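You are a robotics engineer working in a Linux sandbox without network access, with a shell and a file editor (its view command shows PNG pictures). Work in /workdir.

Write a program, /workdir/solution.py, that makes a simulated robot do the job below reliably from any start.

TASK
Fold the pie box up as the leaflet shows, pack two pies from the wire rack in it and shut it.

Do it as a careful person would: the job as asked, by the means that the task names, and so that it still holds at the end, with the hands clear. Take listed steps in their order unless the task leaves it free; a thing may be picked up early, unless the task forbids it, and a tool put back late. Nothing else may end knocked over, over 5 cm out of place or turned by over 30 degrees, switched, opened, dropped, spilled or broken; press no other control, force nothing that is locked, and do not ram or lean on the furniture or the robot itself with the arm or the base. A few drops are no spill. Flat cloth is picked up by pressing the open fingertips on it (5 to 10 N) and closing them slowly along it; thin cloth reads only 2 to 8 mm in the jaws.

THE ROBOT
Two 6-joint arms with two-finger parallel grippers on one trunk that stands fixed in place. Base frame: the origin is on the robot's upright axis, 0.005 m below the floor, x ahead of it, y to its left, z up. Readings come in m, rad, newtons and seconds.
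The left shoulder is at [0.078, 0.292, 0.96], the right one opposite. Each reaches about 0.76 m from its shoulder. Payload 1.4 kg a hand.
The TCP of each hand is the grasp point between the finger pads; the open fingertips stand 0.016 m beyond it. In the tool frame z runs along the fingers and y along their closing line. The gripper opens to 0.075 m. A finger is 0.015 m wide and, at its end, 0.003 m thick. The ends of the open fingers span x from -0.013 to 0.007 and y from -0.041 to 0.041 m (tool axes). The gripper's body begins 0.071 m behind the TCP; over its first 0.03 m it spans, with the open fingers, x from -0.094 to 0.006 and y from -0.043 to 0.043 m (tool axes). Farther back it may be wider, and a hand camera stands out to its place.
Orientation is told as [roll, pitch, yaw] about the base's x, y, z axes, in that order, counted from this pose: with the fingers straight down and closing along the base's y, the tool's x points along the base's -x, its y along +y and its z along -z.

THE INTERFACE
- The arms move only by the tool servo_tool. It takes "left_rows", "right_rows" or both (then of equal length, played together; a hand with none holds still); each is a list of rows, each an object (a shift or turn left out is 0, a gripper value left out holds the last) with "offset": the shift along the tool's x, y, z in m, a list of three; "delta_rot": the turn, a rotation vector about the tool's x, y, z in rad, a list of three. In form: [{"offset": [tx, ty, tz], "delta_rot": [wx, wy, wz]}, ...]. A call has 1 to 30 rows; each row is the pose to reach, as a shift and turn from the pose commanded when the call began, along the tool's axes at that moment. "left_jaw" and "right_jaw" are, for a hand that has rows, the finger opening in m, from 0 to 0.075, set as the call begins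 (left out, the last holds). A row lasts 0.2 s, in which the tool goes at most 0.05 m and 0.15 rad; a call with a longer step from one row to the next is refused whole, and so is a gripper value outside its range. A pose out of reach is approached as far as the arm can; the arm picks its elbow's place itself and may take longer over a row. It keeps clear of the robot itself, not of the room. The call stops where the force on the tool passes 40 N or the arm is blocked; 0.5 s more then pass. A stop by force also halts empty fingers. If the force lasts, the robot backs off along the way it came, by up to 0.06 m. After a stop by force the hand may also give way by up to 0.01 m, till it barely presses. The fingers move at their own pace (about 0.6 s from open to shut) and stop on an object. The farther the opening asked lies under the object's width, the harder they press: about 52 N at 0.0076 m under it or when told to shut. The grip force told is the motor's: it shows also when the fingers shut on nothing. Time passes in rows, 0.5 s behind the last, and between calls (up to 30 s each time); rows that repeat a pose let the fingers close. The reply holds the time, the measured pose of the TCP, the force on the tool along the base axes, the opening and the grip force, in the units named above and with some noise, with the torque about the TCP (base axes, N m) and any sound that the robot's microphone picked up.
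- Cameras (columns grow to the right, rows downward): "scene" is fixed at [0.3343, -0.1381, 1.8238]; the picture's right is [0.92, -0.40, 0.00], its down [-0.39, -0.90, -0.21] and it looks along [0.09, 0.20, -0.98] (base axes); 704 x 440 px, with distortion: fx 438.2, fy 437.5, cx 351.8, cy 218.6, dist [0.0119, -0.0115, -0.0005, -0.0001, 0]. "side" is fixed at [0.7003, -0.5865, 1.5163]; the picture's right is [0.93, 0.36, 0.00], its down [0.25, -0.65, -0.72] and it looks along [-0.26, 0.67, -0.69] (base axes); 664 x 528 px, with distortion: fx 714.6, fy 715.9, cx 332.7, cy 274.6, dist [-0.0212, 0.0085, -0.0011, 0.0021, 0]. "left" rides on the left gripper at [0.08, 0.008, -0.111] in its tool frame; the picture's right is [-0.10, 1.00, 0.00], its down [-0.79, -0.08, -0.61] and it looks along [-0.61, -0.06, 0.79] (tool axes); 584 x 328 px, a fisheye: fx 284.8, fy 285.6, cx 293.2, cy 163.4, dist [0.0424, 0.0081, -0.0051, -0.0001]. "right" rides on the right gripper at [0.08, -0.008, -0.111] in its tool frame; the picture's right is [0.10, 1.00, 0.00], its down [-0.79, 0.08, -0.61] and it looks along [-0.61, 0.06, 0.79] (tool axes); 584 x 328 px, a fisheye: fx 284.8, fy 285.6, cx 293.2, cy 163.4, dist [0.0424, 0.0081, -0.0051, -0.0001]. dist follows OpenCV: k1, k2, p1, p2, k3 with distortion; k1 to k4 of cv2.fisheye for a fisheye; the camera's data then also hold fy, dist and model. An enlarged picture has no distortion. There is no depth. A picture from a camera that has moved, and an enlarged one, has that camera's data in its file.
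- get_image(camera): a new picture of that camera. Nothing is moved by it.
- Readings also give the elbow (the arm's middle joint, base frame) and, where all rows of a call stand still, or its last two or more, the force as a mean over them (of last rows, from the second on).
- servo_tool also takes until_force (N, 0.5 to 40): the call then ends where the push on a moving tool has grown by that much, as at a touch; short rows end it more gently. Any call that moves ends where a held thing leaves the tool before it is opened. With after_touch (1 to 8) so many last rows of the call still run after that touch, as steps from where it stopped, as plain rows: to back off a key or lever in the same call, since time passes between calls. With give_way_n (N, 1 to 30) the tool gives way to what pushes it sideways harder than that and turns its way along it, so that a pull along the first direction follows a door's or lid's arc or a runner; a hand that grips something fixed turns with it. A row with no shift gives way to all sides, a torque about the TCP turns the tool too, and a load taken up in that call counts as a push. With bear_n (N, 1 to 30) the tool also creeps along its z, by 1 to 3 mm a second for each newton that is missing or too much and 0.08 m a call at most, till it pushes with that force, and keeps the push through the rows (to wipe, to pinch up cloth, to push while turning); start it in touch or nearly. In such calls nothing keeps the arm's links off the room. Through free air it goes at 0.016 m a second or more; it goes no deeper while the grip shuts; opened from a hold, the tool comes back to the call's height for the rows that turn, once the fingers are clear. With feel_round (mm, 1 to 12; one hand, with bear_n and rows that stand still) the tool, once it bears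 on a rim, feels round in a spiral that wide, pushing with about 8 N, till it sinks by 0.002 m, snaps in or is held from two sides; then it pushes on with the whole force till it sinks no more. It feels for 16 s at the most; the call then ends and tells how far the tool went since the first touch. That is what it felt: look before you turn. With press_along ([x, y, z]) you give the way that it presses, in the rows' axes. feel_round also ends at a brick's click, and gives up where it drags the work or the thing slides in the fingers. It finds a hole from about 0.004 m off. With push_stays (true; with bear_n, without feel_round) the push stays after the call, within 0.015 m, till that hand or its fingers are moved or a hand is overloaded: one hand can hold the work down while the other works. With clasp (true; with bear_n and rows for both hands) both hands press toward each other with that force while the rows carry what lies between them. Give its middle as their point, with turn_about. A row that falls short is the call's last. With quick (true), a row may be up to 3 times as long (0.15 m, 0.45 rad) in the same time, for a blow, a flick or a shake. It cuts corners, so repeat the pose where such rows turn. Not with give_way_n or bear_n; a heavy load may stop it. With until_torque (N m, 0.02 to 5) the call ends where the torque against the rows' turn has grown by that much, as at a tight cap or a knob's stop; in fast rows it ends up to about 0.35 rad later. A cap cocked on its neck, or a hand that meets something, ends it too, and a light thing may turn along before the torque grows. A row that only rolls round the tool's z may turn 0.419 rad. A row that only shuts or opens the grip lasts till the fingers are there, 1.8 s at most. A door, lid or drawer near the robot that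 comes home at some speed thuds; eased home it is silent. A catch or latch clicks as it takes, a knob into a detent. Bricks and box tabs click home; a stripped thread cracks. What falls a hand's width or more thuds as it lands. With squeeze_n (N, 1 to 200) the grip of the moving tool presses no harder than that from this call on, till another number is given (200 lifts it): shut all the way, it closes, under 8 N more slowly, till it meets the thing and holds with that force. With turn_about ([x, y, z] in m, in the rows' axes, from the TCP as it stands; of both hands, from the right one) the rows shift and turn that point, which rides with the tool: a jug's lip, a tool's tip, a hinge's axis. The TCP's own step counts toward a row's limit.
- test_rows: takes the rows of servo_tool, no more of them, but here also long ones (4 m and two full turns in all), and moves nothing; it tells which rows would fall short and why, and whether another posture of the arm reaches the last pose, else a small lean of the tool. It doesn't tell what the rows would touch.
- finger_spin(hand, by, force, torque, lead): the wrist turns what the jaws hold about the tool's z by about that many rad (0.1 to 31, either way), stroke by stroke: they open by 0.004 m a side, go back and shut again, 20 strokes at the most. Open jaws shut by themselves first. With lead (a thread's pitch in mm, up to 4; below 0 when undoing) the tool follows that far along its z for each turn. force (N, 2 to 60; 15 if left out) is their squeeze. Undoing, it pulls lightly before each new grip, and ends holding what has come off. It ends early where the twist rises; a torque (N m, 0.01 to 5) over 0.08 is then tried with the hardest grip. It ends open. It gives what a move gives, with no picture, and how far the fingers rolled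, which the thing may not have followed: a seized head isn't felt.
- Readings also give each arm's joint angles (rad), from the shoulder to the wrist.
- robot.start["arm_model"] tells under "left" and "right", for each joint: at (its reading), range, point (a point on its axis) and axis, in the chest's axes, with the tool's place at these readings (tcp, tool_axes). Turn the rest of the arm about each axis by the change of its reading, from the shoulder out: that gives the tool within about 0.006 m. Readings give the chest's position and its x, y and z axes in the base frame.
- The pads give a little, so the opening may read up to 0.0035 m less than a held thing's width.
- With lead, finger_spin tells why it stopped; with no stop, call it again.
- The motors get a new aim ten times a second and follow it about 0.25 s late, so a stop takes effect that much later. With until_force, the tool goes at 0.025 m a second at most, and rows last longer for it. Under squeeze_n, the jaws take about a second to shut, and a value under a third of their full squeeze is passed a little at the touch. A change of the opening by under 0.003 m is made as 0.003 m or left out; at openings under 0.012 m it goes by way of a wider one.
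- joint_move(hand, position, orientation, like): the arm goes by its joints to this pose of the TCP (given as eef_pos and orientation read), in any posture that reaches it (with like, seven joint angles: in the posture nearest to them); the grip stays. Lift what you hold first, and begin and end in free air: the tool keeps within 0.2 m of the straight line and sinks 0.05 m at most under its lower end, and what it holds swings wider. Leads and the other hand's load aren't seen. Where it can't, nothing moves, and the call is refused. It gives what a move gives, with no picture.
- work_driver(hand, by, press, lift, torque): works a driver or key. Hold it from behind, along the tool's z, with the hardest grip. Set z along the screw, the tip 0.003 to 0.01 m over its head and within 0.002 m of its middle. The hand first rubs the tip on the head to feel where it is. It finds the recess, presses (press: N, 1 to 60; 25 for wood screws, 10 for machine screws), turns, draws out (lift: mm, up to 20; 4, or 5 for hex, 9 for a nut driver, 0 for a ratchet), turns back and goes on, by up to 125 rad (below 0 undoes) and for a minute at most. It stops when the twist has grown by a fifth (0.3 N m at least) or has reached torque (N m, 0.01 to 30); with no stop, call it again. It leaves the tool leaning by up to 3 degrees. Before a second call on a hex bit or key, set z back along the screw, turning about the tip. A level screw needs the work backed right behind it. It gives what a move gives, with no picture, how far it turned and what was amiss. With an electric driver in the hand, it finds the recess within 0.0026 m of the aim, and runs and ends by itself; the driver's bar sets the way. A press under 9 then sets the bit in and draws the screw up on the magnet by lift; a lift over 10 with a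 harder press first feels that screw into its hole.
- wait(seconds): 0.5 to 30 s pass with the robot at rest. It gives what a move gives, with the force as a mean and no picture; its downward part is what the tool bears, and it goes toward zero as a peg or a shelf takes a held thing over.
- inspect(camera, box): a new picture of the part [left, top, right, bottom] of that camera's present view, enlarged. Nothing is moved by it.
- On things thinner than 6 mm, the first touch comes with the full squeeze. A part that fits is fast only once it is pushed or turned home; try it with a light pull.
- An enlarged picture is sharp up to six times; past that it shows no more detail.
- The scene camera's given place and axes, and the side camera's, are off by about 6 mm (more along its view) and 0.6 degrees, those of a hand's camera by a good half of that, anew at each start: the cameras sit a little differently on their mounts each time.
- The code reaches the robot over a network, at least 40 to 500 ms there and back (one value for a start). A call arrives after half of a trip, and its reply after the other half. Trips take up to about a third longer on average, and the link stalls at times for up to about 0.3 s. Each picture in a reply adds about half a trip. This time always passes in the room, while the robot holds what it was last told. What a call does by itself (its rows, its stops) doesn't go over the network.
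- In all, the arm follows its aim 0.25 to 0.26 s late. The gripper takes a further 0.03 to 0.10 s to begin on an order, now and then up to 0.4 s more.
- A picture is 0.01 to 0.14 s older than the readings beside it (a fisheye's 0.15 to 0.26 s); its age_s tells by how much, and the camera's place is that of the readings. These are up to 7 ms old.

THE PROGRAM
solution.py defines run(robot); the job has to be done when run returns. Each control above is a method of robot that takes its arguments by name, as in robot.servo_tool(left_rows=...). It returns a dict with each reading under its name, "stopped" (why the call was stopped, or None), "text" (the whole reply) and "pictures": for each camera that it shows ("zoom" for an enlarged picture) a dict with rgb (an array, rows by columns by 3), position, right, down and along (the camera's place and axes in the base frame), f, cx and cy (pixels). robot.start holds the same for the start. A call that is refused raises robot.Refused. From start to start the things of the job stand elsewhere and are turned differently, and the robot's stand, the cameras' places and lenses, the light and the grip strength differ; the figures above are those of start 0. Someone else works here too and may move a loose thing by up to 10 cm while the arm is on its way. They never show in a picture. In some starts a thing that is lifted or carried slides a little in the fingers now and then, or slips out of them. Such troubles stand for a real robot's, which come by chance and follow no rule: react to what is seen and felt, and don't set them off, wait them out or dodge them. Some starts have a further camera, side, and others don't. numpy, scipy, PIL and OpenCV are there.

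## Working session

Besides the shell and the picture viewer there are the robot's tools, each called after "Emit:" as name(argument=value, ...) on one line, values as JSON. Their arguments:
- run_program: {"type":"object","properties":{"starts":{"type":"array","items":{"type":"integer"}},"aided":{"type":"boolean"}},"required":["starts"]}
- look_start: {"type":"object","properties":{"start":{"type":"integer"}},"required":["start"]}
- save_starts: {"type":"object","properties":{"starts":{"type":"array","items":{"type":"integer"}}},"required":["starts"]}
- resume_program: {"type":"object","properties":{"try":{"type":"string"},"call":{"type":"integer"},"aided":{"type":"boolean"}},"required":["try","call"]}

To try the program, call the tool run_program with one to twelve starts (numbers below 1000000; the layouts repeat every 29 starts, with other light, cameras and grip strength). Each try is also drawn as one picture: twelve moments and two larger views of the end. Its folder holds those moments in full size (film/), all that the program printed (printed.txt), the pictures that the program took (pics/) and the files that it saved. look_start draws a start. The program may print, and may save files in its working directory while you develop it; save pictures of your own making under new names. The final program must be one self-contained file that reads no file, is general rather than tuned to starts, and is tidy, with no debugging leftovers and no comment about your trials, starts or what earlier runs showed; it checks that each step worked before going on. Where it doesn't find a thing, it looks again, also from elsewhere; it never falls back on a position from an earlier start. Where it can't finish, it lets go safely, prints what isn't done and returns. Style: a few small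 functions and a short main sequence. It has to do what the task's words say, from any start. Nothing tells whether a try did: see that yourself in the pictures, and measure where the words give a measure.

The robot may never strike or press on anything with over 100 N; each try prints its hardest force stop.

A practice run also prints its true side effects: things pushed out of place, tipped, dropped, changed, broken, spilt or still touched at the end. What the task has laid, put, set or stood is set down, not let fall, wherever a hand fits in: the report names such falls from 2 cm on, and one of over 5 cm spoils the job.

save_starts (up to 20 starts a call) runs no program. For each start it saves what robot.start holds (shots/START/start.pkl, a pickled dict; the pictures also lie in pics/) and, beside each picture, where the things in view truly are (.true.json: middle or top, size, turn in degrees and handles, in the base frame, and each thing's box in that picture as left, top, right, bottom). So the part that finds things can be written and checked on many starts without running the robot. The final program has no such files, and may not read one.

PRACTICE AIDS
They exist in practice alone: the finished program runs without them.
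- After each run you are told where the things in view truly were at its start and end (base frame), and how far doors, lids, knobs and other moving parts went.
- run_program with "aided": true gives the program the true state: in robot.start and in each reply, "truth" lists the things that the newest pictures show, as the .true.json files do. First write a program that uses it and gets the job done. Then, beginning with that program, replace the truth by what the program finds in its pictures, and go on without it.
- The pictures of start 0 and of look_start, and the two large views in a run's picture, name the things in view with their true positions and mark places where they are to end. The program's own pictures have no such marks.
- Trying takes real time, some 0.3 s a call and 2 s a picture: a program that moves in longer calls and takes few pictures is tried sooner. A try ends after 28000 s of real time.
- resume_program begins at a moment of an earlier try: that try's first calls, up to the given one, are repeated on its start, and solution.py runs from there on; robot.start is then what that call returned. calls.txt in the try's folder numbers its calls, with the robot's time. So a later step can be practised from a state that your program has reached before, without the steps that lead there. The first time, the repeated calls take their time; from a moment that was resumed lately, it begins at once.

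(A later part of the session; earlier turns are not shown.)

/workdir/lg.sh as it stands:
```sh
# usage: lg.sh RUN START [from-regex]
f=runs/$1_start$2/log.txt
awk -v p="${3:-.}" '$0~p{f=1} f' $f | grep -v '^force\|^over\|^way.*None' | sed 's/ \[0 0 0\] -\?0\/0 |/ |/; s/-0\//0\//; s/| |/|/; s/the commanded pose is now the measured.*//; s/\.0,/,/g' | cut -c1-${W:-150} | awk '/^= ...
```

Emit:
run_program(starts=[145,146,152,153,155,156,157,158,159,160,162,171], aided=true)

```text
start 145: the program ran to its end; ended at 2507 s after 1117 calls; force stops 0; side effects: none; picture: runs/085_start145/film.png
truly, at the start (base frame, m): pie box middle [0.496, 0.166, 0.725], turned 67.0 degrees; pie middle [0.55, -0.046, 0.751], turned -78.0 degrees; pie box inside top [0.495, 0.166, 0.726], turned 67.0 degrees; pie middle [0.573, -0.131, 0.751], turned -71.0 degrees; pie box lid middle [0.327, 0.239, 0.725], turned to -0.0 degrees (shut 90.0, open 0.0); pie box back wall middle [0.409, 0.203, 0.725], turned to -0.0 degrees (shut 90.0, open 0.0); pie box lid flap middle [0.249, 0.273, 0.725], turned to 0.0 degrees (shut 90.0, open 0.0); pie box left lid wing middle [0.286, 0.152, 0.725], turned to 0.0 degrees (shut 90.0, open 0.0); pie box right lid wing middle [0.363, 0.329, 0.725], turned to 0.0 degrees (shut 90.0, open 0.0); pie box left back ear middle [0.367, 0.105, 0.725], turned to 0.0 degrees (shut 90.0, open 0.0); pie box right back ear middle [0.452, 0.301, 0.725], turned to 0.0 degrees (shut 90.0, open 0.0); pie box left side middle [0.453, 0.067, 0.725], turned to 0.0 degrees (shut 90.0, open 0.0); pie box right side middle [0.539, 0.264, 0.725], turned to -0.0 degrees (shut 90.0, open 0.0); pie box front wall middle [0.583, 0.128, 0.725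], turned to -0.0 degrees (shut 90.0, open 0.0); pie box left front ear middle [0.541, 0.03, 0.725], turned to -0.0 degrees (shut 90.0, open 0.0); pie box right front ear middle [0.626, 0.226, 0.725], turned to -0.0 degrees (shut 90.0, open 0.0)
truly, at the end (base frame, m): pie box middle [0.389, 0.136, 0.725], turned 5.0 degrees; pie middle [0.418, 0.144, 0.74], turned 4.0 degrees; pie box inside top [0.389, 0.138, 0.726], turned 5.0 degrees; pie middle [0.355, 0.139, 0.74], turned 4.0 degrees; teal t-shirt middle [0.061, 0.697, 0.746], its own corners (two of the hem, then the upper outer ends) [[0.005, 0.625, 0.725], [0.097, 0.624, 0.738], [0.16, 0.664, 0.734], [-0.03, 0.753, 0.724]], the middle of its top edge [0.165, 0.739, 0.737], 24% lying open; pie box left back ear middle [0.331, 0.198, 0.75], turned to 89.5 degrees (shut 90.0, open 0.0); pie box back wall middle [0.383, 0.206, 0.75], turned to 87.7 degrees (shut 90.0, open 0.0); pie box right back ear middle [0.437, 0.206, 0.75], turned to 89.5 degrees (shut 90.0, open 0.0); pie box left lid wing middle [0.312, 0.135, 0.753], turned to 90.0 degrees (shut 90.0, open 0.0); pie box left side middle [0.308, 0.13, 0.75], turned to 89.7 degrees (shut 90.0, open 0.0); pie box lid middle [0.388, 0.143, 0.772], turned to 95.1 degrees (shut 90.0, open 0.0)
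truly, parts that move: pie box lid turns from 90 (shut) to 0 (open) degrees: -0 at the start, -3.2 to 95.1 on the way, 95.1 at the end; pie box back wall turns from 90 (shut) to 0 (open) degrees: -0 at the start, -2.2 to 90.5 on the way, 87.7 at the end; pie box lid flap turns from 90 (shut) to 0 (open) degrees: 0 at the start, -13.9 to 105.7 on the way, 84.6 at the end; pie box left lid wing turns from 90 (shut) to 0 (open) degrees: 0 at the start, 0 to 152.8 on the way, 90 at the end; pie box right lid wing turns from 90 (shut) to 0 (open) degrees: 0 at the start, 0 to 154.7 on the way, 90 at the end; pie box left back ear turns from 90 (shut) to 0 (open) degrees: 0 at the start, -40.1 to 158.9 on the way, 89.5 at the end; pie box right back ear turns from 90 (shut) to 0 (open) degrees: 0 at the start, -33.3 to 159.6 on the way, 89.5 at the end; pie box left side turns from 90 (shut) to 0 (open) degrees: 0 at the start, 0 to 149.6 on the way, 89.7 at the end

start 146: the program ran to its end; ended at 2457 s after 1100 calls; force stops 0; side effects: none; picture: runs/085_start146/film.png
truly, at the start (base frame, m): pie box middle [0.352, 0.151, 0.732], turned 23.0 degrees; pie middle [0.383, -0.16, 0.758], turned -173.0 degrees; pie box inside top [0.351, 0.152, 0.734], turned 23.0 degrees; pie middle [0.471, -0.155, 0.758], turned -180.0 degrees; napkin middle [0.351, -0.435, 0.752], its own corners [[0.298, -0.457, 0.733], [0.361, -0.526, 0.737], [0.409, -0.491, 0.734], [0.353, -0.308, 0.733]], 28% lying open; pie box back wall middle [0.315, 0.238, 0.732], turned to -0.0 degrees (shut 90.0, open 0.0); pie box right side middle [0.451, 0.192, 0.732], turned to -0.0 degrees (shut 90.0, open 0.0); pie box right back ear middle [0.415, 0.279, 0.732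], turned to 0.0 degrees (shut 90.0, open 0.0); pie box left side middle [0.253, 0.109, 0.732], turned to 0.0 degrees (shut 90.0, open 0.0); pie box left back ear middle [0.217, 0.197, 0.732], turned to 0.0 degrees (shut 90.0, open 0.0); pie box front wall middle [0.388, 0.063, 0.732], turned to -0.0 degrees (shut 90.0, open 0.0); pie box lid middle [0.281, 0.321, 0.732], turned to 0.0 degrees (shut 90.0, open 0.0); pie box wall top middle [0.399, 0.036, 0.732], turned to -0.0 degrees (shut 90.0, open 0.0); pie box right front ear middle [0.487, 0.104, 0.732], turned to -0.0 degrees (shut 90.0, open 0.0); pie box right lid wing middle [0.369, 0.36, 0.732], turned to 0.0 degrees (shut 90.0, open 0.0); pie box left front ear middle [0.289, 0.022, 0.732], turned to -0.0 degrees (shut 90.0, open 0.0)
truly, at the end (base frame, m): pie box middle [0.396, 0.029, 0.732], turned 17.0 degrees; pie middle [0.427, 0.043, 0.747], turned -162.0 degrees; pie box inside top [0.395, 0.031, 0.734], turned 17.0 degrees; pie middle [0.363, 0.023, 0.747], turned -162.0 degrees; napkin middle [0.351, -0.435, 0.752], its own corners [[0.298, -0.457, 0.733], [0.361, -0.526, 0.737], [0.409, -0.491, 0.734], [0.353, -0.308, 0.733]], 28% lying open; wire rack middle [0.427, -0.157, 0.738], turned 93.0 degrees; teal t-shirt middle [0.45, 0.777, 0.754], its own corners (two of the hem, then the upper outer ends) [[0.36, 0.763, 0.732], [0.426, 0.7, 0.746], [0.499, 0.686, 0.741], [0.421, 0.88, 0.732]], the middle of its top edge [0.554, 0.737, 0.745], 24% lying open; wooden saucer middle [0.451, -0.754, 0.741], turned -94.0 degrees
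truly, parts that move: pie box back wall turns from 90 (shut) to 0 (open) degrees: -0 at the start, -2.2 to 90.5 on the way, 87.6 at the end; pie box right side turns from 90 (shut) to 0 (open) degrees: -0 at the start, -0 to 149.8 on the way, 89.6 at the end; pie box right back ear turns from 90 (shut) to 0 (open) degrees: 0 at the start, -40.7 to 159.4 on the way, 89.5 at the end; pie box left side turns from 90 (shut) to 0 (open) degrees: 0 at the start, 0 to 147.5 on the way, 89.6 at the end; pie box left back ear turns from 90 (shut) to 0 (open) degrees: 0 at the start, -31 to 159 on the way, 89.5 at the end; pie box front wall turns from 90 (shut) to 0 (open) degrees: -0 at the start, -1 to 90.7 on the way, 89.4 at the end; pie box lid turns from 90 (shut) to 0 (open) degrees: 0 at the start, -2 to 94.4 on the way, 94.4 at the end; pie box wall top turns from 90 (shut) to 0 (open) degrees: -0 at the start, -0.2 to 97.6 on the way, 90.5 at the end

start 152: the program ran to its end; ended at 2910 s after 1169 calls; force stops 0; side effects: none; picture: runs/085_start152/film.png
truly, at the start (base frame, m): pie box middle [0.481, 0.089, 0.741], turned 31.0 degrees; pie middle [0.607, -0.192, 0.767], turned -133.0 degrees; pie box inside top [0.481, 0.09, 0.742], turned 31.0 degrees; pie middle [0.671, -0.132, 0.767], turned -140.0 degrees; pie box lid flap middle [0.341, 0.318, 0.741], turned to 0.0 degrees (shut 90.0, open 0.0); pie box left front ear middle [0.44, -0.048, 0.741], turned to -0.0 degrees (shut 90.0, open 0.0); pie box left side middle [0.39, 0.033, 0.741], turned to 0.0 degrees (shut 90.0, open 0.0); teal t-shirt middle [0.103, 0.61, 0.763], its own corners (two of the hem, then the upper outer ends) [[0.048, 0.537, 0.741], [0.14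, 0.538, 0.754], [0.202, 0.58, 0.75], [0.01, 0.664, 0.74]], the middle of its top edge [0.205, 0.655, 0.753], 24% lying open; pie box lid middle [0.385, 0.246, 0.741], turned to 0.0 degrees (shut 90.0, open 0.0); pie box right lid wing middle [0.466, 0.298, 0.741], turned to 0.0 degrees (shut 90.0, open 0.0); pie box left back ear middle [0.341, 0.113, 0.741], turned to 0.0 degrees (shut 90.0, open 0.0); pie box left lid wing middle [0.302, 0.198, 0.741], turned to 0.0 degrees (shut 90.0, open 0.0); pie box front wall middle [0.531, 0.008, 0.741], turned to -0.0 degrees (shut 90.0, open 0.0); pie box wall top middle [0.546, -0.017, 0.741], turned to -0.0 degrees (shut 90.0, open 0.0); pie box inner wall middle [0.561, -0.041, 0.741], turned to -0.0 degrees (shut 90.0, open 0.0); wire rack middle [0.639, -0.162, 0.746], turned 133.0 degrees
truly, at the end (base frame, m): pie box middle [0.377, 0.15, 0.741], turned 6.0 degrees; pie middle [0.408, 0.158, 0.756], turned -173.0 degrees; pie box inside top [0.376, 0.151, 0.742], turned 6.0 degrees; pie middle [0.343, 0.152, 0.756], turned -174.0 degrees; teal t-shirt middle [0.103, 0.61, 0.763], its own corners (two of the hem, then the upper outer ends) [[0.048, 0.537, 0.741], [0.14, 0.538, 0.754], [0.202, 0.58, 0.75], [0.01, 0.664, 0.74]], the middle of its top edge [0.205, 0.655, 0.753], 24% lying open; pie box left back ear middle [0.316, 0.209, 0.766], turned to 89.5 degrees (shut 90.0, open 0.0); pie box back wall middle [0.369, 0.219, 0.766], turned to 87.7 degrees (shut 90.0, open 0.0); pie box right back ear middle [0.422, 0.221, 0.766], turned to 89.5 degrees (shut 90.0, open 0.0); pie box left lid wing middle [0.3, 0.146, 0.769], turned to 90.4 degrees (shut 90.0, open 0.0)
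truly, parts that move: pie box lid flap turns from 90 (shut) to 0 (open) degrees: 0 at the start, -16.5 to 109.1 on the way, 84.4 at the end; pie box left front ear turns from 90 (shut) to 0 (open) degrees: -0 at the start, -32.9 to 159.6 on the way, 89.6 at the end; pie box left side turns from 90 (shut) to 0 (open) degrees: 0 at the start, 0 to 147.8 on the way, 89.8 at the end; pie box lid turns from 90 (shut) to 0 (open) degrees: 0 at the start, -3.5 to 95.3 on the way, 95.2 at the end; pie box right lid wing turns from 90 (shut) to 0 (open) degrees: 0 at the start, 0 to 153.2 on the way, 89.4 at the end; pie box left back ear turns from 90 (shut) to 0 (open) degrees: 0 at the start, -32.8 to 159.7 on the way, 89.5 at the end; pie box left lid wing turns from 90 (shut) to 0 (open) degrees: 0 at the start, 0 to 152.3 on the way, 90.4 at the end; pie box front wall turns from 90 (shut) to 0 (open) degrees: -0 at the start, -0.8 to 90.6 on the way, 89.4 at the end

start 153: the program ran to its end; ended at 2679 s after 1187 calls; force stops 0; side effects: none; picture: runs/085_start153/film.png
truly, at the start (base frame, m): pie box middle [0.444, -0.099, 0.74], turned -5.0 degrees; pie middle [0.534, -0.4, 0.767], turned -84.0 degrees; pie box inside top [0.444, -0.097, 0.741], turned -5.0 degrees; pie middle [0.548, -0.487, 0.768], turned -77.0 degrees; teal t-shirt middle [0.358, 0.511, 0.762], its own corners (two of the hem, then the upper outer ends) [[0.273, 0.478, 0.74], [0.351, 0.43, 0.754], [0.426, 0.433, 0.749], [0.308, 0.606, 0.74]], the middle of its top edge [0.469, 0.495, 0.753], 24% lying open; pie box lid flap middle [0.468, 0.169, 0.74], turned to 0.0 degrees (shut 90.0, open 0.0); pie box left lid wing middle [0.365, 0.097, 0.74], turned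 to 0.0 degrees (shut 90.0, open 0.0); napkin middle [0.521, -0.694, 0.76], its own corners [[0.473, -0.727, 0.741], [0.55, -0.78, 0.744], [0.589, -0.736, 0.742], [0.495, -0.569, 0.741]], 28% lying open; pie box lid middle [0.46, 0.085, 0.74], turned to 0.0 degrees (shut 90.0, open 0.0); pie box left back ear middle [0.346, 0.005, 0.74], turned to 0.0 degrees (shut 90.0, open 0.0); pie box right lid wing middle [0.556, 0.079, 0.74], turned to 0.0 degrees (shut 90.0, open 0.0); wire rack middle [0.541, -0.444, 0.747], turned -171.0 degrees; pie box back wall middle [0.452, -0.004, 0.74], turned to -0.0 degrees (shut 90.0, open 0.0)
truly, at the end (base frame, m): pie box middle [0.373, 0.03, 0.74], turned 15.0 degrees; pie middle [0.403, 0.042, 0.755], turned 15.0 degrees; pie box inside top [0.373, 0.032, 0.741], turned 15.0 degrees; pie middle [0.337, 0.022, 0.755], turned 16.0 degrees; teal t-shirt middle [0.359, 0.52, 0.757], its own corners (two of the hem, then the upper outer ends) [[0.268, 0.478, 0.74], [0.353, 0.45, 0.74], [0.485, 0.483, 0.75], [0.305, 0.608, 0.74]], the middle of its top edge [0.473, 0.506, 0.754], 24% lying open; wire rack middle [0.541, -0.444, 0.747], turned -171.0 degrees; folded yellow t-shirt middle [0.293, 0.858, 0.769], turned -80.0 degrees; folded cream t-shirt middle [0.29, 0.851, 0.748], turned -83.0 degrees; napkin middle [0.521, -0.694, 0.76], its own corners [[0.473, -0.727, 0.741], [0.55, -0.78, 0.744], [0.589, -0.736, 0.742], [0.495, -0.569, 0.741]], 28% lying open
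truly, parts that move: pie box lid flap turns from 90 (shut) to 0 (open) degrees: 0 at the start, -19 to 110.8 on the way, 85.1 at the end; pie box left lid wing turns from 90 (shut) to 0 (open) degrees: 0 at the start, 0 to 153.6 on the way, 90.9 at the end; pie box lid turns from 90 (shut) to 0 (open) degrees: 0 at the start, -3.8 to 94.6 on the way, 94.6 at the end; pie box left back ear turns from 90 (shut) to 0 (open) degrees: 0 at the start, -27.3 to 159.7 on the way, 89.5 at the end; pie box right lid wing turns from 90 (shut) to 0 (open) degrees: 0 at the start, 0 to 154 on the way, 89.8 at the end; pie box back wall turns from 90 (shut) to 0 (open) degrees: -0 at the start, -5 to 90.5 on the way, 87.7 at the end; pie box inner wall turns from 90 (shut) to 0 (open) degrees: -0 at the start, -0 to 105.3 on the way, 89.1 at the end; pie box left front ear turns from 90 (shut) to 0 (open) degrees: -0 at the start, -27.3 to 160.1 on the way, 89.6 at the end

start 155: the program ran to its end; ended at 2480 s after 1118 calls; force stops 0; side effects: none; picture: runs/085_start155/film.png
truly, at the start (base frame, m): pie box middle [0.39, 0.142, 0.739], turned 23.0 degrees; pie middle [0.485, -0.117, 0.766], turned 130.0 degrees; pie box inside top [0.389, 0.144, 0.741], turned 23.0 degrees; pie middle [0.536, -0.189, 0.767], turned 123.0 degrees; pie box back wall middle [0.354, 0.23, 0.739], turned to -0.0 degrees (shut 90.0, open 0.0); pie box left back ear middle [0.255, 0.188, 0.739], turned to 0.0 degrees (shut 90.0, open 0.0); pie box left side middle [0.291, 0.101, 0.739], turned to 0.0 degrees (shut 90.0, open 0.0); pie box lid middle [0.319, 0.312, 0.739], turned to -0.0 degrees (shut 90.0, open 0.0); pie box right back ear middle [0.453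, 0.27, 0.739], turned to 0.0 degrees (shut 90.0, open 0.0); pie box right side middle [0.489, 0.184, 0.739], turned to -0.0 degrees (shut 90.0, open 0.0); pie box left lid wing middle [0.229, 0.278, 0.739], turned to 0.0 degrees (shut 90.0, open 0.0); pie box front wall middle [0.427, 0.055, 0.739], turned to -0.0 degrees (shut 90.0, open 0.0); pie box right lid wing middle [0.407, 0.352, 0.739], turned to 0.0 degrees (shut 90.0, open 0.0); pie box left front ear middle [0.328, 0.013, 0.739], turned to -0.0 degrees (shut 90.0, open 0.0); pie box wall top middle [0.438, 0.028, 0.739], turned to -0.0 degrees (shut 90.0, open 0.0); pie box right front ear middle [0.525, 0.096, 0.739], turned to -0.0 degrees (shut 90.0, open 0.0)
truly, at the end (base frame, m): pie box middle [0.389, 0.024, 0.739], turned 5.0 degrees; pie middle [0.419, 0.03, 0.754], turned -175.0 degrees; pie box inside top [0.388, 0.025, 0.741], turned 5.0 degrees; pie middle [0.355, 0.019, 0.755], turned -176.0 degrees; teal t-shirt middle [-0.093, 0.605, 0.761], its own corners (two of the hem, then the upper outer ends) [[-0.141, 0.528, 0.74], [-0.05, 0.537, 0.753], [0.009, 0.583, 0.749], [-0.189, 0.652, 0.739]], the middle of its top edge [0.006, 0.658, 0.752], 24% lying open; box leaflet middle [0.575, 0.391, 0.871], turned -41.0 degrees
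truly, parts that move: pie box back wall turns from 90 (shut) to 0 (open) degrees: -0 at the start, -1.6 to 90.5 on the way, 87.7 at the end; pie box left back ear turns from 90 (shut) to 0 (open) degrees: 0 at the start, -23.4 to 159.8 on the way, 89.5 at the end; pie box left side turns from 90 (shut) to 0 (open) degrees: 0 at the start, 0 to 144.6 on the way, 89.8 at the end; pie box lid turns from 90 (shut) to 0 (open) degrees: -0 at the start, -2.8 to 95.3 on the way, 95.2 at the end; pie box right back ear turns from 90 (shut) to 0 (open) degrees: 0 at the start, -24.8 to 160.3 on the way, 89.5 at the end; pie box right side turns from 90 (shut) to 0 (open) degrees: -0 at the start, -0 to 145.1 on the way, 89.8 at the end; pie box left lid wing turns from 90 (shut) to 0 (open) degrees: 0 at the start, 0 to 154.3 on the way, 89.1 at the end; pie box front wall turns from 90 (shut) to 0 (open) degrees: -0 at the start, -1.1 to 90.6 on the way, 89.4 at the end

start 156: the program did not end by itself; ended at 1808 s after 881 calls; force stops 0; side effects: none; picture: runs/085_start156/film.png
truly, at the start (base frame, m): pie box middle [0.45, 0.189, 0.729], turned -6.0 degrees; pie middle [0.4, -0.173, 0.756], turned 171.0 degrees; pie box inside top [0.45, 0.191, 0.73], turned -6.0 degrees; pie middle [0.486, -0.192, 0.756], turned 165.0 degrees; wire rack middle [0.443, -0.182, 0.735], turned 78.0 degrees; pie box left lid wing middle [0.372, 0.385, 0.729], turned to 0.0 degrees (shut 90.0, open 0.0); pie box lid flap middle [0.476, 0.457, 0.729], turned to 0.0 degrees (shut 90.0, open 0.0); pie box lid middle [0.468, 0.373, 0.729], turned to 0.0 degrees (shut 90.0, open 0.0); pie box inner wall middle [0.434, 0.038, 0.729], turned to -0.0 degrees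 (shut 90.0, open 0.0); pie box left back ear middle [0.352, 0.294, 0.729], turned to 0.0 degrees (shut 90.0, open 0.0); pie box wall top middle [0.437, 0.066, 0.729], turned to -0.0 degrees (shut 90.0, open 0.0); napkin middle [0.459, -0.418, 0.749], its own corners [[0.406, -0.44, 0.73], [0.471, -0.508, 0.733], [0.518, -0.472, 0.731], [0.459, -0.29, 0.73]], 28% lying open; pie box left front ear middle [0.334, 0.105, 0.729], turned to -0.0 degrees (shut 90.0, open 0.0); pie box front wall middle [0.44, 0.095, 0.729], turned to -0.0 degrees (shut 90.0, open 0.0); pie box back wall middle [0.459, 0.284, 0.729], turned to -0.0 degrees (shut 90.0, open 0.0); pie box right lid wing middle [0.564, 0.366, 0.729], turned to 0.0 degrees (shut 90.0, open 0.0)
truly, at the end (base frame, m): pie box middle [0.401, 0.074, 0.729], turned 7.0 degrees; pie middle [0.4, -0.173, 0.756], turned 171.0 degrees; pie box inside top [0.401, 0.076, 0.73], turned 7.0 degrees; pie middle [0.486, -0.192, 0.756], turned 165.0 degrees; pie box lid flap middle [0.371, 0.323, 0.812], turned to 0.1 degrees (shut 90.0, open 0.0); pie box left lid wing middle [0.301, 0.232, 0.796], turned to 78.1 degrees (shut 90.0, open 0.0); pie box lid middle [0.381, 0.246, 0.778], turned to -2.7 degrees (shut 90.0, open 0.0); pie box right lid wing middle [0.472, 0.255, 0.79], turned to 37.5 degrees (shut 90.0, open 0.0); pie box back wall middle [0.39, 0.165, 0.74], turned to 26.7 degrees (shut 90.0, open 0.0); wire rack middle [0.443, -0.182, 0.735], turned 78.0 degrees; pie box left front ear middle [0.357, 0.002, 0.755], turned to 89.6 degrees (shut 90.0, open 0.0); pie box left back ear middle [0.341, 0.133, 0.755], turned to 89.9 degrees (shut 90.0, open 0.0); pie box wall top middle [0.409, 0.008, 0.78],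 turned to 91.8 degrees (shut 90.0, open 0.0); pie box front wall middle [0.41, 0.005, 0.754], turned to 89.4 degrees (shut 90.0, open 0.0); pie box right back ear middle [0.446, 0.145, 0.754], turned to 90.1 degrees (shut 90.0, open 0.0); pie box inner wall middle [0.409, 0.012, 0.754], turned to 87.4 degrees (shut 90.0, open 0.0)
truly, parts that move: pie box left lid wing turns from 90 (shut) to 0 (open) degrees: 0 at the start, 0 to 131.9 on the way, 78.1 at the end; pie box lid flap turns from 90 (shut) to 0 (open) degrees: 0 at the start, 0 to 0.1 on the way, 0.1 at the end; pie box lid turns from 90 (shut) to 0 (open) degrees: 0 at the start, -3.3 to 1.1 on the way, -2.7 at the end; pie box inner wall turns from 90 (shut) to 0 (open) degrees: -0 at the start, -0 to 109.4 on the way, 87.4 at the end; pie box left back ear turns from 90 (shut) to 0 (open) degrees: 0 at the start, -47.2 to 158.9 on the way, 89.9 at the end; pie box wall top turns from 90 (shut) to 0 (open) degrees: -0 at the start, -0.1 to 98.5 on the way, 91.8 at the end; pie box left front ear turns from 90 (shut) to 0 (open) degrees: -0 at the start, -47.3 to 160.1 on the way, 89.6 at the end; pie box front wall turns from 90 (shut) to 0 (open) degrees: -0 at the start, -1.4 to 90.6 on the way, 89.4 at the end

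start 157: the program ran to its end; ended at 2355 s after 1079 calls; force stops 0; side effects: none; picture: runs/085_start157/film.png
truly, at the start (base frame, m): pie box middle [0.376, 0.159, 0.727], turned 4.0 degrees; pie middle [0.391, -0.166, 0.754], turned -136.0 degrees; pie box inside top [0.376, 0.16, 0.728], turned 4.0 degrees; pie middle [0.458, -0.11, 0.754], turned -143.0 degrees; pie box left side middle [0.269, 0.152, 0.727], turned to 0.0 degrees (shut 90.0, open 0.0); pie box left back ear middle [0.263, 0.246, 0.727], turned to 0.0 degrees (shut 90.0, open 0.0); pie box left front ear middle [0.275, 0.057, 0.727], turned to -0.0 degrees (shut 90.0, open 0.0); pie box back wall middle [0.37, 0.253, 0.727], turned to -0.0 degrees (shut 90.0, open 0.0); pie box front wall middle [0.382, 0.064, 0.727], turned to -0.0 degrees (shut 90.0, open 0.0); pie box wall top middle [0.384, 0.035, 0.727], turned to -0.0 degrees (shut 90.0, open 0.0); napkin middle [0.502, -0.394, 0.746], its own corners [[0.451, -0.421, 0.728], [0.522, -0.483, 0.731], [0.566, -0.444, 0.729], [0.491, -0.267, 0.728]], 28% lying open; pie box left lid wing middle [0.268, 0.339, 0.727], turned to 0.0 degrees (shut 90.0, open 0.0); pie box inner wall middle [0.386, 0.007, 0.727], turned to -0.0 degrees (shut 90.0, open 0.0); pie box right side middle [0.483, 0.166, 0.727], turned to -0.0 degrees (shut 90.0, open 0.0); pie box lid middle [0.364, 0.343, 0.727], turned to -0.0 degrees (shut 90.0, open 0.0); pie box right back ear middle [0.477, 0.26, 0.727], turned to 0.0 degrees (shut 90.0, open 0.0)
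truly, at the end (base frame, m): pie box middle [0.437, 0.064, 0.727], turned 26.0 degrees; pie middle [0.464, 0.085, 0.742], turned -154.0 degrees; pie box inside top [0.436, 0.066, 0.728], turned 26.0 degrees; pie middle [0.405, 0.054, 0.742], turned -153.0 degrees; napkin middle [0.502, -0.394, 0.746], its own corners [[0.451, -0.421, 0.728], [0.522, -0.483, 0.731], [0.566, -0.444, 0.729], [0.491, -0.267, 0.728]], 28% lying open; wire rack middle [0.425, -0.138, 0.733], turned 130.0 degrees
truly, parts that move: pie box left side turns from 90 (shut) to 0 (open) degrees: 0 at the start, 0 to 146.8 on the way, 89.7 at the end; pie box left back ear turns from 90 (shut) to 0 (open) degrees: 0 at the start, -27.9 to 159.3 on the way, 89.5 at the end; pie box left front ear turns from 90 (shut) to 0 (open) degrees: -0 at the start, -27.9 to 160.1 on the way, 89.6 at the end; pie box back wall turns from 90 (shut) to 0 (open) degrees: -0 at the start, -1.1 to 90.5 on the way, 87.7 at the end; pie box front wall turns from 90 (shut) to 0 (open) degrees: -0 at the start, -1.8 to 90.6 on the way, 89.4 at the end; pie box wall top turns from 90 (shut) to 0 (open) degrees: -0 at the start, -0.2 to 98.5 on the way, 89.9 at the end; pie box left lid wing turns from 90 (shut) to 0 (open) degrees: 0 at the start, 0 to 153.5 on the way, 91.1 at the end; pie box inner wall turns from 90 (shut) to 0 (open) degrees: -0 at the start, -0.1 to 107.5 on the way, 89.3 at the end

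start 158: the program ran to its end; ended at 941 s after 427 calls; force stops 0; side effects: none; picture: runs/085_start158/film.png
truly, at the start (base frame, m): pie box middle [0.443, 0.043, 0.733], turned 8.0 degrees; pie middle [0.692, -0.088, 0.759], turned 53.0 degrees; pie box inside top [0.443, 0.045, 0.734], turned 8.0 degrees; pie middle [0.634, -0.154, 0.759], turned 46.0 degrees; pie box left back ear middle [0.324, 0.123, 0.733], turned to 0.0 degrees (shut 90.0, open 0.0); pie box left side middle [0.337, 0.029, 0.733], turned to 0.0 degrees (shut 90.0, open 0.0); pie box back wall middle [0.43, 0.137, 0.733], turned to -0.0 degrees (shut 90.0, open 0.0); pie box left lid wing middle [0.323, 0.216, 0.733], turned to 0.0 degrees (shut 90.0, open 0.0); pie box left front ear middle [0.349, -0.065, 0.733], turned to -0.0 degrees (shut 90.0, open 0.0); pie box lid middle [0.418, 0.226, 0.733], turned to -0.0 degrees (shut 90.0, open 0.0); pie box inner wall middle [0.463, -0.107, 0.733], turned to -0.0 degrees (shut 90.0, open 0.0); pie box front wall middle [0.455, -0.05, 0.733], turned to -0.0 degrees (shut 90.0, open 0.0); pie box wall top middle [0.459, -0.079, 0.733], turned to -0.0 degrees (shut 90.0, open 0.0); pie box right back ear middle [0.536, 0.151, 0.733], turned to 0.0 degrees (shut 90.0, open 0.0); pie box right side middle [0.549, 0.058, 0.733], turned to -0.0 degrees (shut 90.0, open 0.0); pie box lid flap middle [0.407, 0.31, 0.733], turned to 0.0 degrees (shut 90.0, open 0.0)
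truly, at the end (base frame, m): pie box middle [0.443, 0.043, 0.733], turned 8.0 degrees; pie middle [0.692, -0.088, 0.759], turned 53.0 degrees; pie box inside top [0.443, 0.045, 0.734], turned 8.0 degrees; pie middle [0.634, -0.154, 0.759], turned 46.0 degrees; teal t-shirt middle [0.06, 0.566, 0.755], its own corners (two of the hem, then the upper outer ends) [[0.004, 0.494, 0.733], [0.096, 0.493, 0.746], [0.159, 0.533, 0.742], [-0.031, 0.622, 0.732]], the middle of its top edge [0.164, 0.608, 0.745], 24% lying open; pie box lid flap middle [0.407, 0.31, 0.733], turned to 0.0 degrees (shut 90.0, open 0.0); pie box left lid wing middle [0.323, 0.216, 0.733], turned to 0.0 degrees (shut 90.0, open 0.0); pie box lid middle [0.418, 0.226, 0.733], turned to -0.0 degrees (shut 90.0, open 0.0)
truly, parts that move: pie box left back ear turns from 90 (shut) to 0 (open) degrees: 0 at the start, 0 to 0 on the way, 0 at the end; pie box left side turns from 90 (shut) to 0 (open) degrees: 0 at the start, 0 to 0 on the way, 0 at the end; pie box back wall turns from 90 (shut) to 0 (open) degrees: -0 at the start, -0 to -0 on the way, -0 at the end; pie box left lid wing turns from 90 (shut) to 0 (open) degrees: 0 at the start, 0 to 0 on the way, 0 at the end; pie box left front ear turns from 90 (shut) to 0 (open) degrees: -0 at the start, -0 to -0 on the way, -0 at the end; pie box lid turns from 90 (shut) to 0 (open) degrees: -0 at the start, -0 to -0 on the way, -0 at the end; pie box inner wall turns from 90 (shut) to 0 (open) degrees: -0 at the start, -0 to -0 on the way, -0 at the end; pie box front wall turns from 90 (shut) to 0 (open) degrees: -0 at the start, -0 to -0 on the way, -0 at the end

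start 159: the program ran to its end; ended at 2430 s after 1082 calls; force stops 0; side effects: none; picture: runs/085_start159/film.png
truly, at the start (base frame, m): pie box middle [0.513, 0.131, 0.729], turned 11.0 degrees; pie middle [0.514, -0.116, 0.755], turned 8.0 degrees; pie box inside top [0.513, 0.132, 0.731], turned 11.0 degrees; pie middle [0.426, -0.122, 0.756], turned 1.0 degrees; pie box left side middle [0.408, 0.111, 0.729], turned to 0.0 degrees (shut 90.0, open 0.0); pie box left back ear middle [0.391, 0.204, 0.729], turned to 0.0 degrees (shut 90.0, open 0.0); pie box left front ear middle [0.426, 0.018, 0.729], turned to -0.0 degrees (shut 90.0, open 0.0); pie box left lid wing middle [0.385, 0.297, 0.729], turned to 0.0 degrees (shut 90.0, open 0.0); pie box back wall middle [0.496, 0.224, 0.729], turned to -0.0 degrees (shut 90.0, open 0.0); pie box front wall middle [0.531, 0.037, 0.729], turned to -0.0 degrees (shut 90.0, open 0.0); pie box wall top middle [0.536, 0.009, 0.729], turned to -0.0 degrees (shut 90.0, open 0.0); pie box lid middle [0.48, 0.312, 0.729], turned to -0.0 degrees (shut 90.0, open 0.0); pie box inner wall middle [0.541, -0.019, 0.729], turned to -0.0 degrees (shut 90.0, open 0.0); wire rack middle [0.47, -0.119, 0.735], turned -86.0 degrees; pie box right side middle [0.619, 0.15, 0.729], turned to -0.0 degrees (shut 90.0, open 0.0); pie box lid flap middle [0.464, 0.395, 0.729], turned to 0.0 degrees (shut 90.0, open 0.0)
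truly, at the end (base frame, m): pie box middle [0.457, 0.066, 0.729], turned 27.0 degrees; pie middle [0.482, 0.087, 0.745], turned 27.0 degrees; pie box inside top [0.456, 0.067, 0.731], turned 27.0 degrees; pie middle [0.425, 0.055, 0.744], turned 26.0 degrees; teal t-shirt middle [0.348, 0.823, 0.751], its own corners (two of the hem, then the upper outer ends) [[0.266, 0.783, 0.73], [0.349, 0.742, 0.743], [0.423, 0.75, 0.739], [0.29, 0.913, 0.729]], the middle of its top edge [0.46, 0.816, 0.742], 24% lying open; napkin middle [0.616, -0.364, 0.749], its own corners [[0.571, -0.4, 0.73], [0.653, -0.447, 0.734], [0.688, -0.399, 0.732], [0.58, -0.241, 0.731]], 28% lying open
truly, parts that move: pie box left side turns from 90 (shut) to 0 (open) degrees: 0 at the start, 0 to 147.7 on the way, 89.8 at the end; pie box left back ear turns from 90 (shut) to 0 (open) degrees: 0 at the start, -31.6 to 159.8 on the way, 89.5 at the end; pie box left front ear turns from 90 (shut) to 0 (open) degrees: -0 at the start, -31.6 to 159.9 on the way, 89.6 at the end; pie box left lid wing turns from 90 (shut) to 0 (open) degrees: 0 at the start, 0 to 153.1 on the way, 90.8 at the end; pie box back wall turns from 90 (shut) to 0 (open) degrees: -0 at the start, -2.1 to 90.5 on the way, 87.7 at the end; pie box front wall turns from 90 (shut) to 0 (open) degrees: -0 at the start, -0 to 90.6 on the way, 89.4 at the end; pie box wall top turns from 90 (shut) to 0 (open) degrees: -0 at the start, -0.2 to 98.3 on the way, 90.4 at the end; pie box lid turns from 90 (shut) to 0 (open) degrees: -0 at the start, -3.2 to 95.3 on the way, 95.2 at the end

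start 160: the program ran to its end; ended at 2194 s after 1016 calls; force stops 1, the hardest at 40 N; side effects: none; picture: runs/085_start160/film.png
truly, at the start (base frame, m): pie box middle [0.454, 0.128, 0.727], turned -32.0 degrees; pie middle [0.48, -0.116, 0.753], turned -14.0 degrees; pie box inside top [0.455, 0.13, 0.729], turned -32.0 degrees; pie middle [0.566, -0.133, 0.753], turned -7.0 degrees; pie box left front ear middle [0.313, 0.104, 0.727], turned to -0.0 degrees (shut 90.0, open 0.0); pie box left side middle [0.363, 0.185, 0.727], turned to 0.0 degrees (shut 90.0, open 0.0); pie box front wall middle [0.404, 0.048, 0.727], turned to -0.0 degrees (shut 90.0, open 0.0); pie box left back ear middle [0.412, 0.265, 0.727], turned to 0.0 degrees (shut 90.0, open 0.0); pie box wall top middle [0.389, 0.023, 0.727], turned to -0.0 degrees (shut 90.0, open 0.0); napkin middle [0.445, -0.4, 0.747], its own corners [[0.389, -0.417, 0.728], [0.447, -0.491, 0.732], [0.497, -0.461, 0.729], [0.458, -0.273, 0.728]], 28% lying open; pie box inner wall middle [0.374, -0.001, 0.727], turned to -0.0 degrees (shut 90.0, open 0.0); pie box back wall middle [0.504, 0.209, 0.727], turned to -0.0 degrees (shut 90.0, open 0.0); pie box left lid wing middle [0.47, 0.338, 0.727], turned to 0.0 degrees (shut 90.0, open 0.0); pie box right front ear middle [0.495, -0.009, 0.727], turned to -0.0 degrees (shut 90.0, open 0.0); pie box right side middle [0.545, 0.072, 0.727], turned to -0.0 degrees (shut 90.0, open 0.0); pie box lid middle [0.551, 0.285, 0.727], turned to -0.0 degrees (shut 90.0, open 0.0)
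truly, at the end (base frame, m): pie box middle [0.458, 0.068, 0.727], turned 30.0 degrees; pie middle [0.502, -0.133, 0.753], turned -16.0 degrees; pie box inside top [0.457, 0.069, 0.729], turned 30.0 degrees; pie middle [0.588, -0.152, 0.753], turned -9.0 degrees; napkin middle [0.445, -0.4, 0.747], its own corners [[0.389, -0.417, 0.728], [0.447, -0.491, 0.732], [0.497, -0.461, 0.729], [0.458, -0.273, 0.728]], 28% lying open; pie box lid flap middle [0.334, 0.288, 0.807], turned to -1.4 degrees (shut 90.0, open 0.0); pie box lid middle [0.372, 0.22, 0.773], turned to -0.1 degrees (shut 90.0, open 0.0); pie box right lid wing middle [0.442, 0.254, 0.792], turned to 89.8 degrees (shut 90.0, open 0.0); pie box left lid wing middle [0.308, 0.178, 0.792], turned to 90.0 degrees (shut 90.0, open 0.0); wooden saucer middle [0.516, -0.727, 0.736], turned -99.0 degrees
truly, parts that move: pie box left front ear turns from 90 (shut) to 0 (open) degrees: -0 at the start, -25.9 to 160 on the way, 89.6 at the end; pie box left side turns from 90 (shut) to 0 (open) degrees: 0 at the start, 0 to 145.5 on the way, 89.6 at the end; pie box front wall turns from 90 (shut) to 0 (open) degrees: -0 at the start, -1 to 90.7 on the way, 89.4 at the end; pie box left back ear turns from 90 (shut) to 0 (open) degrees: 0 at the start, -25.9 to 159 on the way, 89.9 at the end; pie box wall top turns from 90 (shut) to 0 (open) degrees: -0 at the start, -0.2 to 97.9 on the way, 90.3 at the end; pie box inner wall turns from 90 (shut) to 0 (open) degrees: -0 at the start, -0 to 106.2 on the way, 88.9 at the end; pie box back wall turns from 90 (shut) to 0 (open) degrees: -0 at the start, -3.1 to 78.9 on the way, 23.6 at the end; pie box left lid wing turns from 90 (shut) to 0 (open) degrees: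 0 at the start, 0 to 152.7 on the way, 90 at the end

start 162: the program ran to its end; ended at 2386 s after 1056 calls; force stops 0; side effects: none; picture: runs/085_start162/film.png
truly, at the start (base frame, m): pie box middle [0.397, 0.125, 0.723], turned 18.0 degrees; pie middle [0.574, -0.165, 0.749], turned -180.0 degrees; pie box inside top [0.397, 0.126, 0.724], turned 18.0 degrees; pie middle [0.486, -0.17, 0.749], turned -173.0 degrees; pie box left side middle [0.295, 0.092, 0.723], turned to 0.0 degrees (shut 90.0, open 0.0); pie box left back ear middle [0.267, 0.182, 0.723], turned to 0.0 degrees (shut 90.0, open 0.0); pie box left front ear middle [0.324, 0.002, 0.723], turned to -0.0 degrees (shut 90.0, open 0.0); pie box back wall middle [0.369, 0.215, 0.723], turned to -0.0 degrees (shut 90.0, open 0.0); pie box front wall middle [0.426, 0.034, 0.723], turned to -0.0 degrees (shut 90.0, open 0.0); pie box wall top middle [0.435, 0.007, 0.723], turned to -0.0 degrees (shut 90.0, open 0.0); pie box inner wall middle [0.443, -0.02, 0.723], turned to -0.0 degrees (shut 90.0, open 0.0); pie box left lid wing middle [0.249, 0.274, 0.723], turned to 0.0 degrees (shut 90.0, open 0.0); pie box right side middle [0.499, 0.157, 0.723], turned to -0.0 degrees (shut 90.0, open 0.0); pie box lid middle [0.342, 0.3, 0.723], turned to 0.0 degrees (shut 90.0, open 0.0); pie box right back ear middle [0.471, 0.247, 0.723], turned to 0.0 degrees (shut 90.0, open 0.0); pie box right front ear middle [0.528, 0.067, 0.723], turned to -0.0 degrees (shut 90.0, open 0.0)
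truly, at the end (base frame, m): pie box middle [0.432, 0.027, 0.723], turned 16.0 degrees; pie middle [0.462, 0.04, 0.738], turned -164.0 degrees; pie box inside top [0.432, 0.028, 0.724], turned 16.0 degrees; pie middle [0.399, 0.021, 0.738], turned -164.0 degrees; napkin middle [0.472, -0.472, 0.743], its own corners [[0.424, -0.504, 0.724], [0.5, -0.559, 0.727], [0.54, -0.515, 0.725], [0.448, -0.347, 0.724]], 28% lying open; teal t-shirt middle [0.323, 0.735, 0.745], its own corners (two of the hem, then the upper outer ends) [[0.238, 0.703, 0.723], [0.315, 0.654, 0.736], [0.39, 0.655, 0.732], [0.274, 0.83, 0.722]], the middle of its top edge [0.433, 0.717, 0.735], 24% lying open
truly, parts that move: pie box left side turns from 90 (shut) to 0 (open) degrees: 0 at the start, 0 to 147.3 on the way, 89.8 at the end; pie box left back ear turns from 90 (shut) to 0 (open) degrees: 0 at the start, -30.1 to 159.8 on the way, 89.6 at the end; pie box left front ear turns from 90 (shut) to 0 (open) degrees: -0 at the start, -30.1 to 159.4 on the way, 89.6 at the end; pie box back wall turns from 90 (shut) to 0 (open) degrees: -0 at the start, -2.2 to 90.5 on the way, 87.7 at the end; pie box front wall turns from 90 (shut) to 0 (open) degrees: -0 at the start, -0 to 90.6 on the way, 89.4 at the end; pie box wall top turns from 90 (shut) to 0 (open) degrees: -0 at the start, -0.2 to 98.3 on the way, 90.5 at the end; pie box inner wall turns from 90 (shut) to 0 (open) degrees: -0 at the start, -0 to 110.1 on the way, 88.7 at the end; pie box left lid wing turns from 90 (shut) to 0 (open) degrees: 0 at the start, 0 to 152.9 on the way, 90.5 at the end

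start 171: the program ran to its end; ended at 2829 s after 1245 calls; force stops 0; side effects: none; picture: runs/085_start171/film.png
truly, at the start (base frame, m): pie box middle [0.339, 0.125, 0.726], turned 23.0 degrees; pie middle [0.609, -0.05, 0.752], turned 25.0 degrees; pie box inside top [0.338, 0.127, 0.728], turned 23.0 degrees; pie middle [0.526, -0.082, 0.752], turned 18.0 degrees; pie box back wall middle [0.302, 0.212, 0.726], turned to -0.0 degrees (shut 90.0, open 0.0); pie box left back ear middle [0.204, 0.17, 0.726], turned to 0.0 degrees (shut 90.0, open 0.0); pie box left side middle [0.24, 0.083, 0.726], turned to 0.0 degrees (shut 90.0, open 0.0); pie box lid middle [0.267, 0.295, 0.726], turned to 0.0 degrees (shut 90.0, open 0.0); pie box right back ear middle [0.4, 0.254, 0.726], turned to 0.0 degrees (shut 90.0, open 0.0); pie box left lid wing middle [0.177, 0.26, 0.726], turned to 0.0 degrees (shut 90.0, open 0.0); pie box right side middle [0.438, 0.167, 0.726], turned to -0.0 degrees (shut 90.0, open 0.0); pie box front wall middle [0.376, 0.038, 0.726], turned to -0.0 degrees (shut 90.0, open 0.0); pie box left front ear middle [0.278, -0.004, 0.726], turned to -0.0 degrees (shut 90.0, open 0.0); pie box right lid wing middle [0.354, 0.335, 0.726], turned to 0.0 degrees (shut 90.0, open 0.0); pie box wall top middle [0.387, 0.012, 0.726], turned to -0.0 degrees (shut 90.0, open 0.0); pie box right front ear middle [0.475, 0.08, 0.726], turned to -0.0 degrees (shut 90.0, open 0.0)
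truly, at the end (base frame, m): pie box middle [0.434, 0.066, 0.726], turned 14.0 degrees; pie middle [0.465, 0.077, 0.741], turned 13.0 degrees; pie box inside top [0.434, 0.068, 0.728], turned 14.0 degrees; pie middle [0.4, 0.061, 0.741], turned 14.0 degrees; teal t-shirt middle [-0.038, 0.643, 0.748], its own corners (two of the hem, then the upper outer ends) [[-0.088, 0.567, 0.726], [0.003, 0.574, 0.74], [0.063, 0.618, 0.736], [-0.134, 0.692, 0.726]], the middle of its top edge [0.062, 0.694, 0.739], 24% lying open; box leaflet middle [0.526, 0.421, 0.857], turned -39.0 degrees
truly, parts that move: pie box back wall turns from 90 (shut) to 0 (open) degrees: -0 at the start, -2.7 to 90.5 on the way, 87.7 at the end; pie box left back ear turns from 90 (shut) to 0 (open) degrees: 0 at the start, -27.9 to 158.8 on the way, 89.5 at the end; pie box left side turns from 90 (shut) to 0 (open) degrees: 0 at the start, 0 to 146.8 on the way, 89.8 at the end; pie box lid turns from 90 (shut) to 0 (open) degrees: 0 at the start, -3.4 to 95.2 on the way, 95.2 at the end; pie box right back ear turns from 90 (shut) to 0 (open) degrees: 0 at the start, -25.9 to 159.3 on the way, 89.5 at the end; pie box left lid wing turns from 90 (shut) to 0 (open) degrees: 0 at the start, 0 to 155.1 on the way, 89.2 at the end; pie box right side turns from 90 (shut) to 0 (open) degrees: -0 at the start, -0 to 145.8 on the way, 89.8 at the end; pie box front wall turns from 90 (shut) to 0 (open) degrees: -0 at the start, -3.6 to 90.6 on the way, 89.5 at the end
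```

```bash
cd /workdir; cat runs/085_start158/log.txt | cut -c1-150; tail -12 runs/085_start156/log.txt | cut -c1-150; tail -5 runs/085_start156/printed.txt | cut -c1-300; tail -3 runs/085_start156/calls.txt; ls -la --time-style=full-iso runs/085_start156 | cut -c24-; W=130 bash lg.sh 085 160 fold_flap | cut -c1-900; grep -c TROUBLE runs/085*/log.txt | tr '\n' ' '
```

```text
spot 0.36
calibrated 0.96 [-3.3 25.6  0. ]
spot 0.36
calibrated 0.97 [-4.5 27.5  0. ]
spot 0.36
calibrated 0.97 [-3.3 27.7  0. ]
EXC Trouble('the hand cameras do not agree on the blank') [('run', 1859), ('main', 1864), ('setup', 1848), ('survey', 993)]
END [('164 229 26', 0), ('221 162 26', 0)] LS0 RS-0 LF-0 LB0 RB0 FW-0 WT-0 IW-0 BW-0 LID-0 FL0 LW0 RF-0 RW0
way 0.7 None
plan 2.15 [l, 2.15, left side, 20, 15, -1]
led c834 [-1 0 8] 1/5 |BW31 |e[-2 3 10] w2 P[-1 0 -4]
look 0.51 err(-1 0 0) c842 [-1 3 0] 1/0 |BW29
== fold_in ('left wing',) ck843
way 1.6 [410  70 -85]
plan 0.00 [l, 0.0, left side, -20, 0, -1]
led c850 [81 -18 4] -1/3 | |e[1 1 0] w2 P[0 0 0]
look 0.49 err(-2 0 0 RW38>42) c858 [0 -2 0] 1/0 |
plan 1.62 [l, 1.51, 135, 34, -8, -60, -1, 45.0, r, 0.07, 30, 0, 45, 0, 15]
ready c867 [2 0 0] 0/0 | |e[2 0 0] w70 P[0 0 1]
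turned c871 [0 -1 0] 1/0 |LW132 |e[1 -1 0] w2 P[0 0 1]
879 1807.9 s inspect
880 1808.0 s get_image
881 1808.2 s get_image

ent    4096 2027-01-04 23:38:23.014809976 +0000 .
ent    4096 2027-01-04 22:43:58.670672291 +0000 ..
ent   19430 1970-01-01 00:00:00.000000000 +0000 calls.txt
ent    4096 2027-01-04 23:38:20.486809869 +0000 film
ent 1666853 1970-01-01 00:00:00.000000000 +0000 film.png
ent   10826 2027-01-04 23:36:29.669853977 +0000 log.txt
ent   20480 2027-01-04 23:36:50.827015740 +0000 pics
ent       0 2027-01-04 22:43:47.839856472 +0000 printed.txt
ent   95329 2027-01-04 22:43:47.491904913 +0000 solution.py

runs/085_start145/log.txt:1 runs/085_start146/log.txt:0 runs/085_start152/log.txt:0 runs/085_start153/log.txt:0 runs/085_start155/log.txt:0 runs/085_start156/log.txt:0 runs/085_start157/log.txt:0 runs/085_start158/log.txt:0 runs/085_start159/log.txt:0 runs/085_start160/log.txt:1 runs/085_start162/log.txt:0 runs/085_start171/log.txt:0 
```

```bash
cd /workdir && cat trk.out | cut -c1-400; grep -o '^[0-9]* t[0-9]*\|![^ ]*\|FAIL[^ ]*' dry.out | tr '\n' ' '; tail -3 dry.out | cut -c1-300
```

```text
082:119#23 0.54 e1 LF90>2 t25; 082:119#40 0.51 e1 FL84>69 LW90>84 t151
082:121#8 0.66 e1 LW0>5 t6; 082:121#20 0.55 e2 IW99>86 t28; 082:121#44 0.47 e2 FL84>71 LW90>84 t138
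082:122#20 0.56 e1 IW98>112 t135; 082:122#23 0.56 e1 LW16>12 t84; 082:122#38 0.52 e2 FL84>70 t98
079:17#9 0.63 e2 RW0>-4 t60; 079:17#42 0.53 e2 LW90>84 FL85>70 t78
079:2#3 0.58 e1 LS73>69 t22; 079:2#18 0.54 e1 WT81>63 IW98>119 t23; 079:2#22 0.55 e1 LID0>11 t31; 079:2#25 0.51 e1 RW36>27 t48; 079:2#40 0.50 e2 FL84>70 LW90>84 t42; 079:2#41 0.49 e2 FL84>70 LW90>84 t21; 079:2#42 0.49 e2 FL84>70 LW90>84 t20; 079:2#43 0.49 e2 FL84>70 LW90>84 t19
0 t262 1 t215 2 t813 3 t987 4 t526 5 t702 6 t518 7 t842 8 t474 9 t833 10 t909 11 t899 12 t616 13 t385 14 t239 15 t267 16 t303 17 t174 18 t260 19 t184 20 t184 21 t159 22 t139 23 t117 21 t159 br29: creaLS0.1,[385,150,-85] creaRS-1.4,[385,150,-85] creaRS-1.2,[385,150,-85] creaRS-1.2,[385,150,-85] creaRS-1.2,[385,150,-85] creaRS-1.4,[385,150,-85] foldLFE-0.4,[385,150,-85] foldRFE0.3,[385,150,-85] foldRFE0.1,[385,150,-85] foldLBE-1.0,[385,150,-85] foldRBE-0.6,[385,150,-85] tip_FW-1.
22 t139 br2: foldRFE1.9,[410,150,-85] foldRFE0.0,[410,150,-85] foldLBE-1.0,[410,150,-85] foldRBE-0.7,[410,150,-85] tip_FW0.3,[385,190,-85] pres-1.5,[385,190,-85] creaLW0.1,[385,190,-85] creaLW1.2,[410,150,-85] creaRW-1.4,[410,150,-85] creaRW-1.2,[410,150,-85] tip_BW0.8,[410,150,-85] foldRW1.7,[385,1
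23 t117 br-11: foldLFE0.9,[410,150,-97] foldRFE0.5,[410,150,-97] foldRFE0.2,[410,150,-97] foldLBE-1.0,[410,150,-97] foldRBE-0.6,[410,150,-97] tip_FW0.0,[435,190,-85] creaLW0.5,[410,150,-97] creaLW1.5,[435,150,-97] creaRW-1.4,[435,150,-97] creaRW-1.2,[435,150,-97] tip_BW1.0,[410,150,-97] foldLW0.8,[4
```

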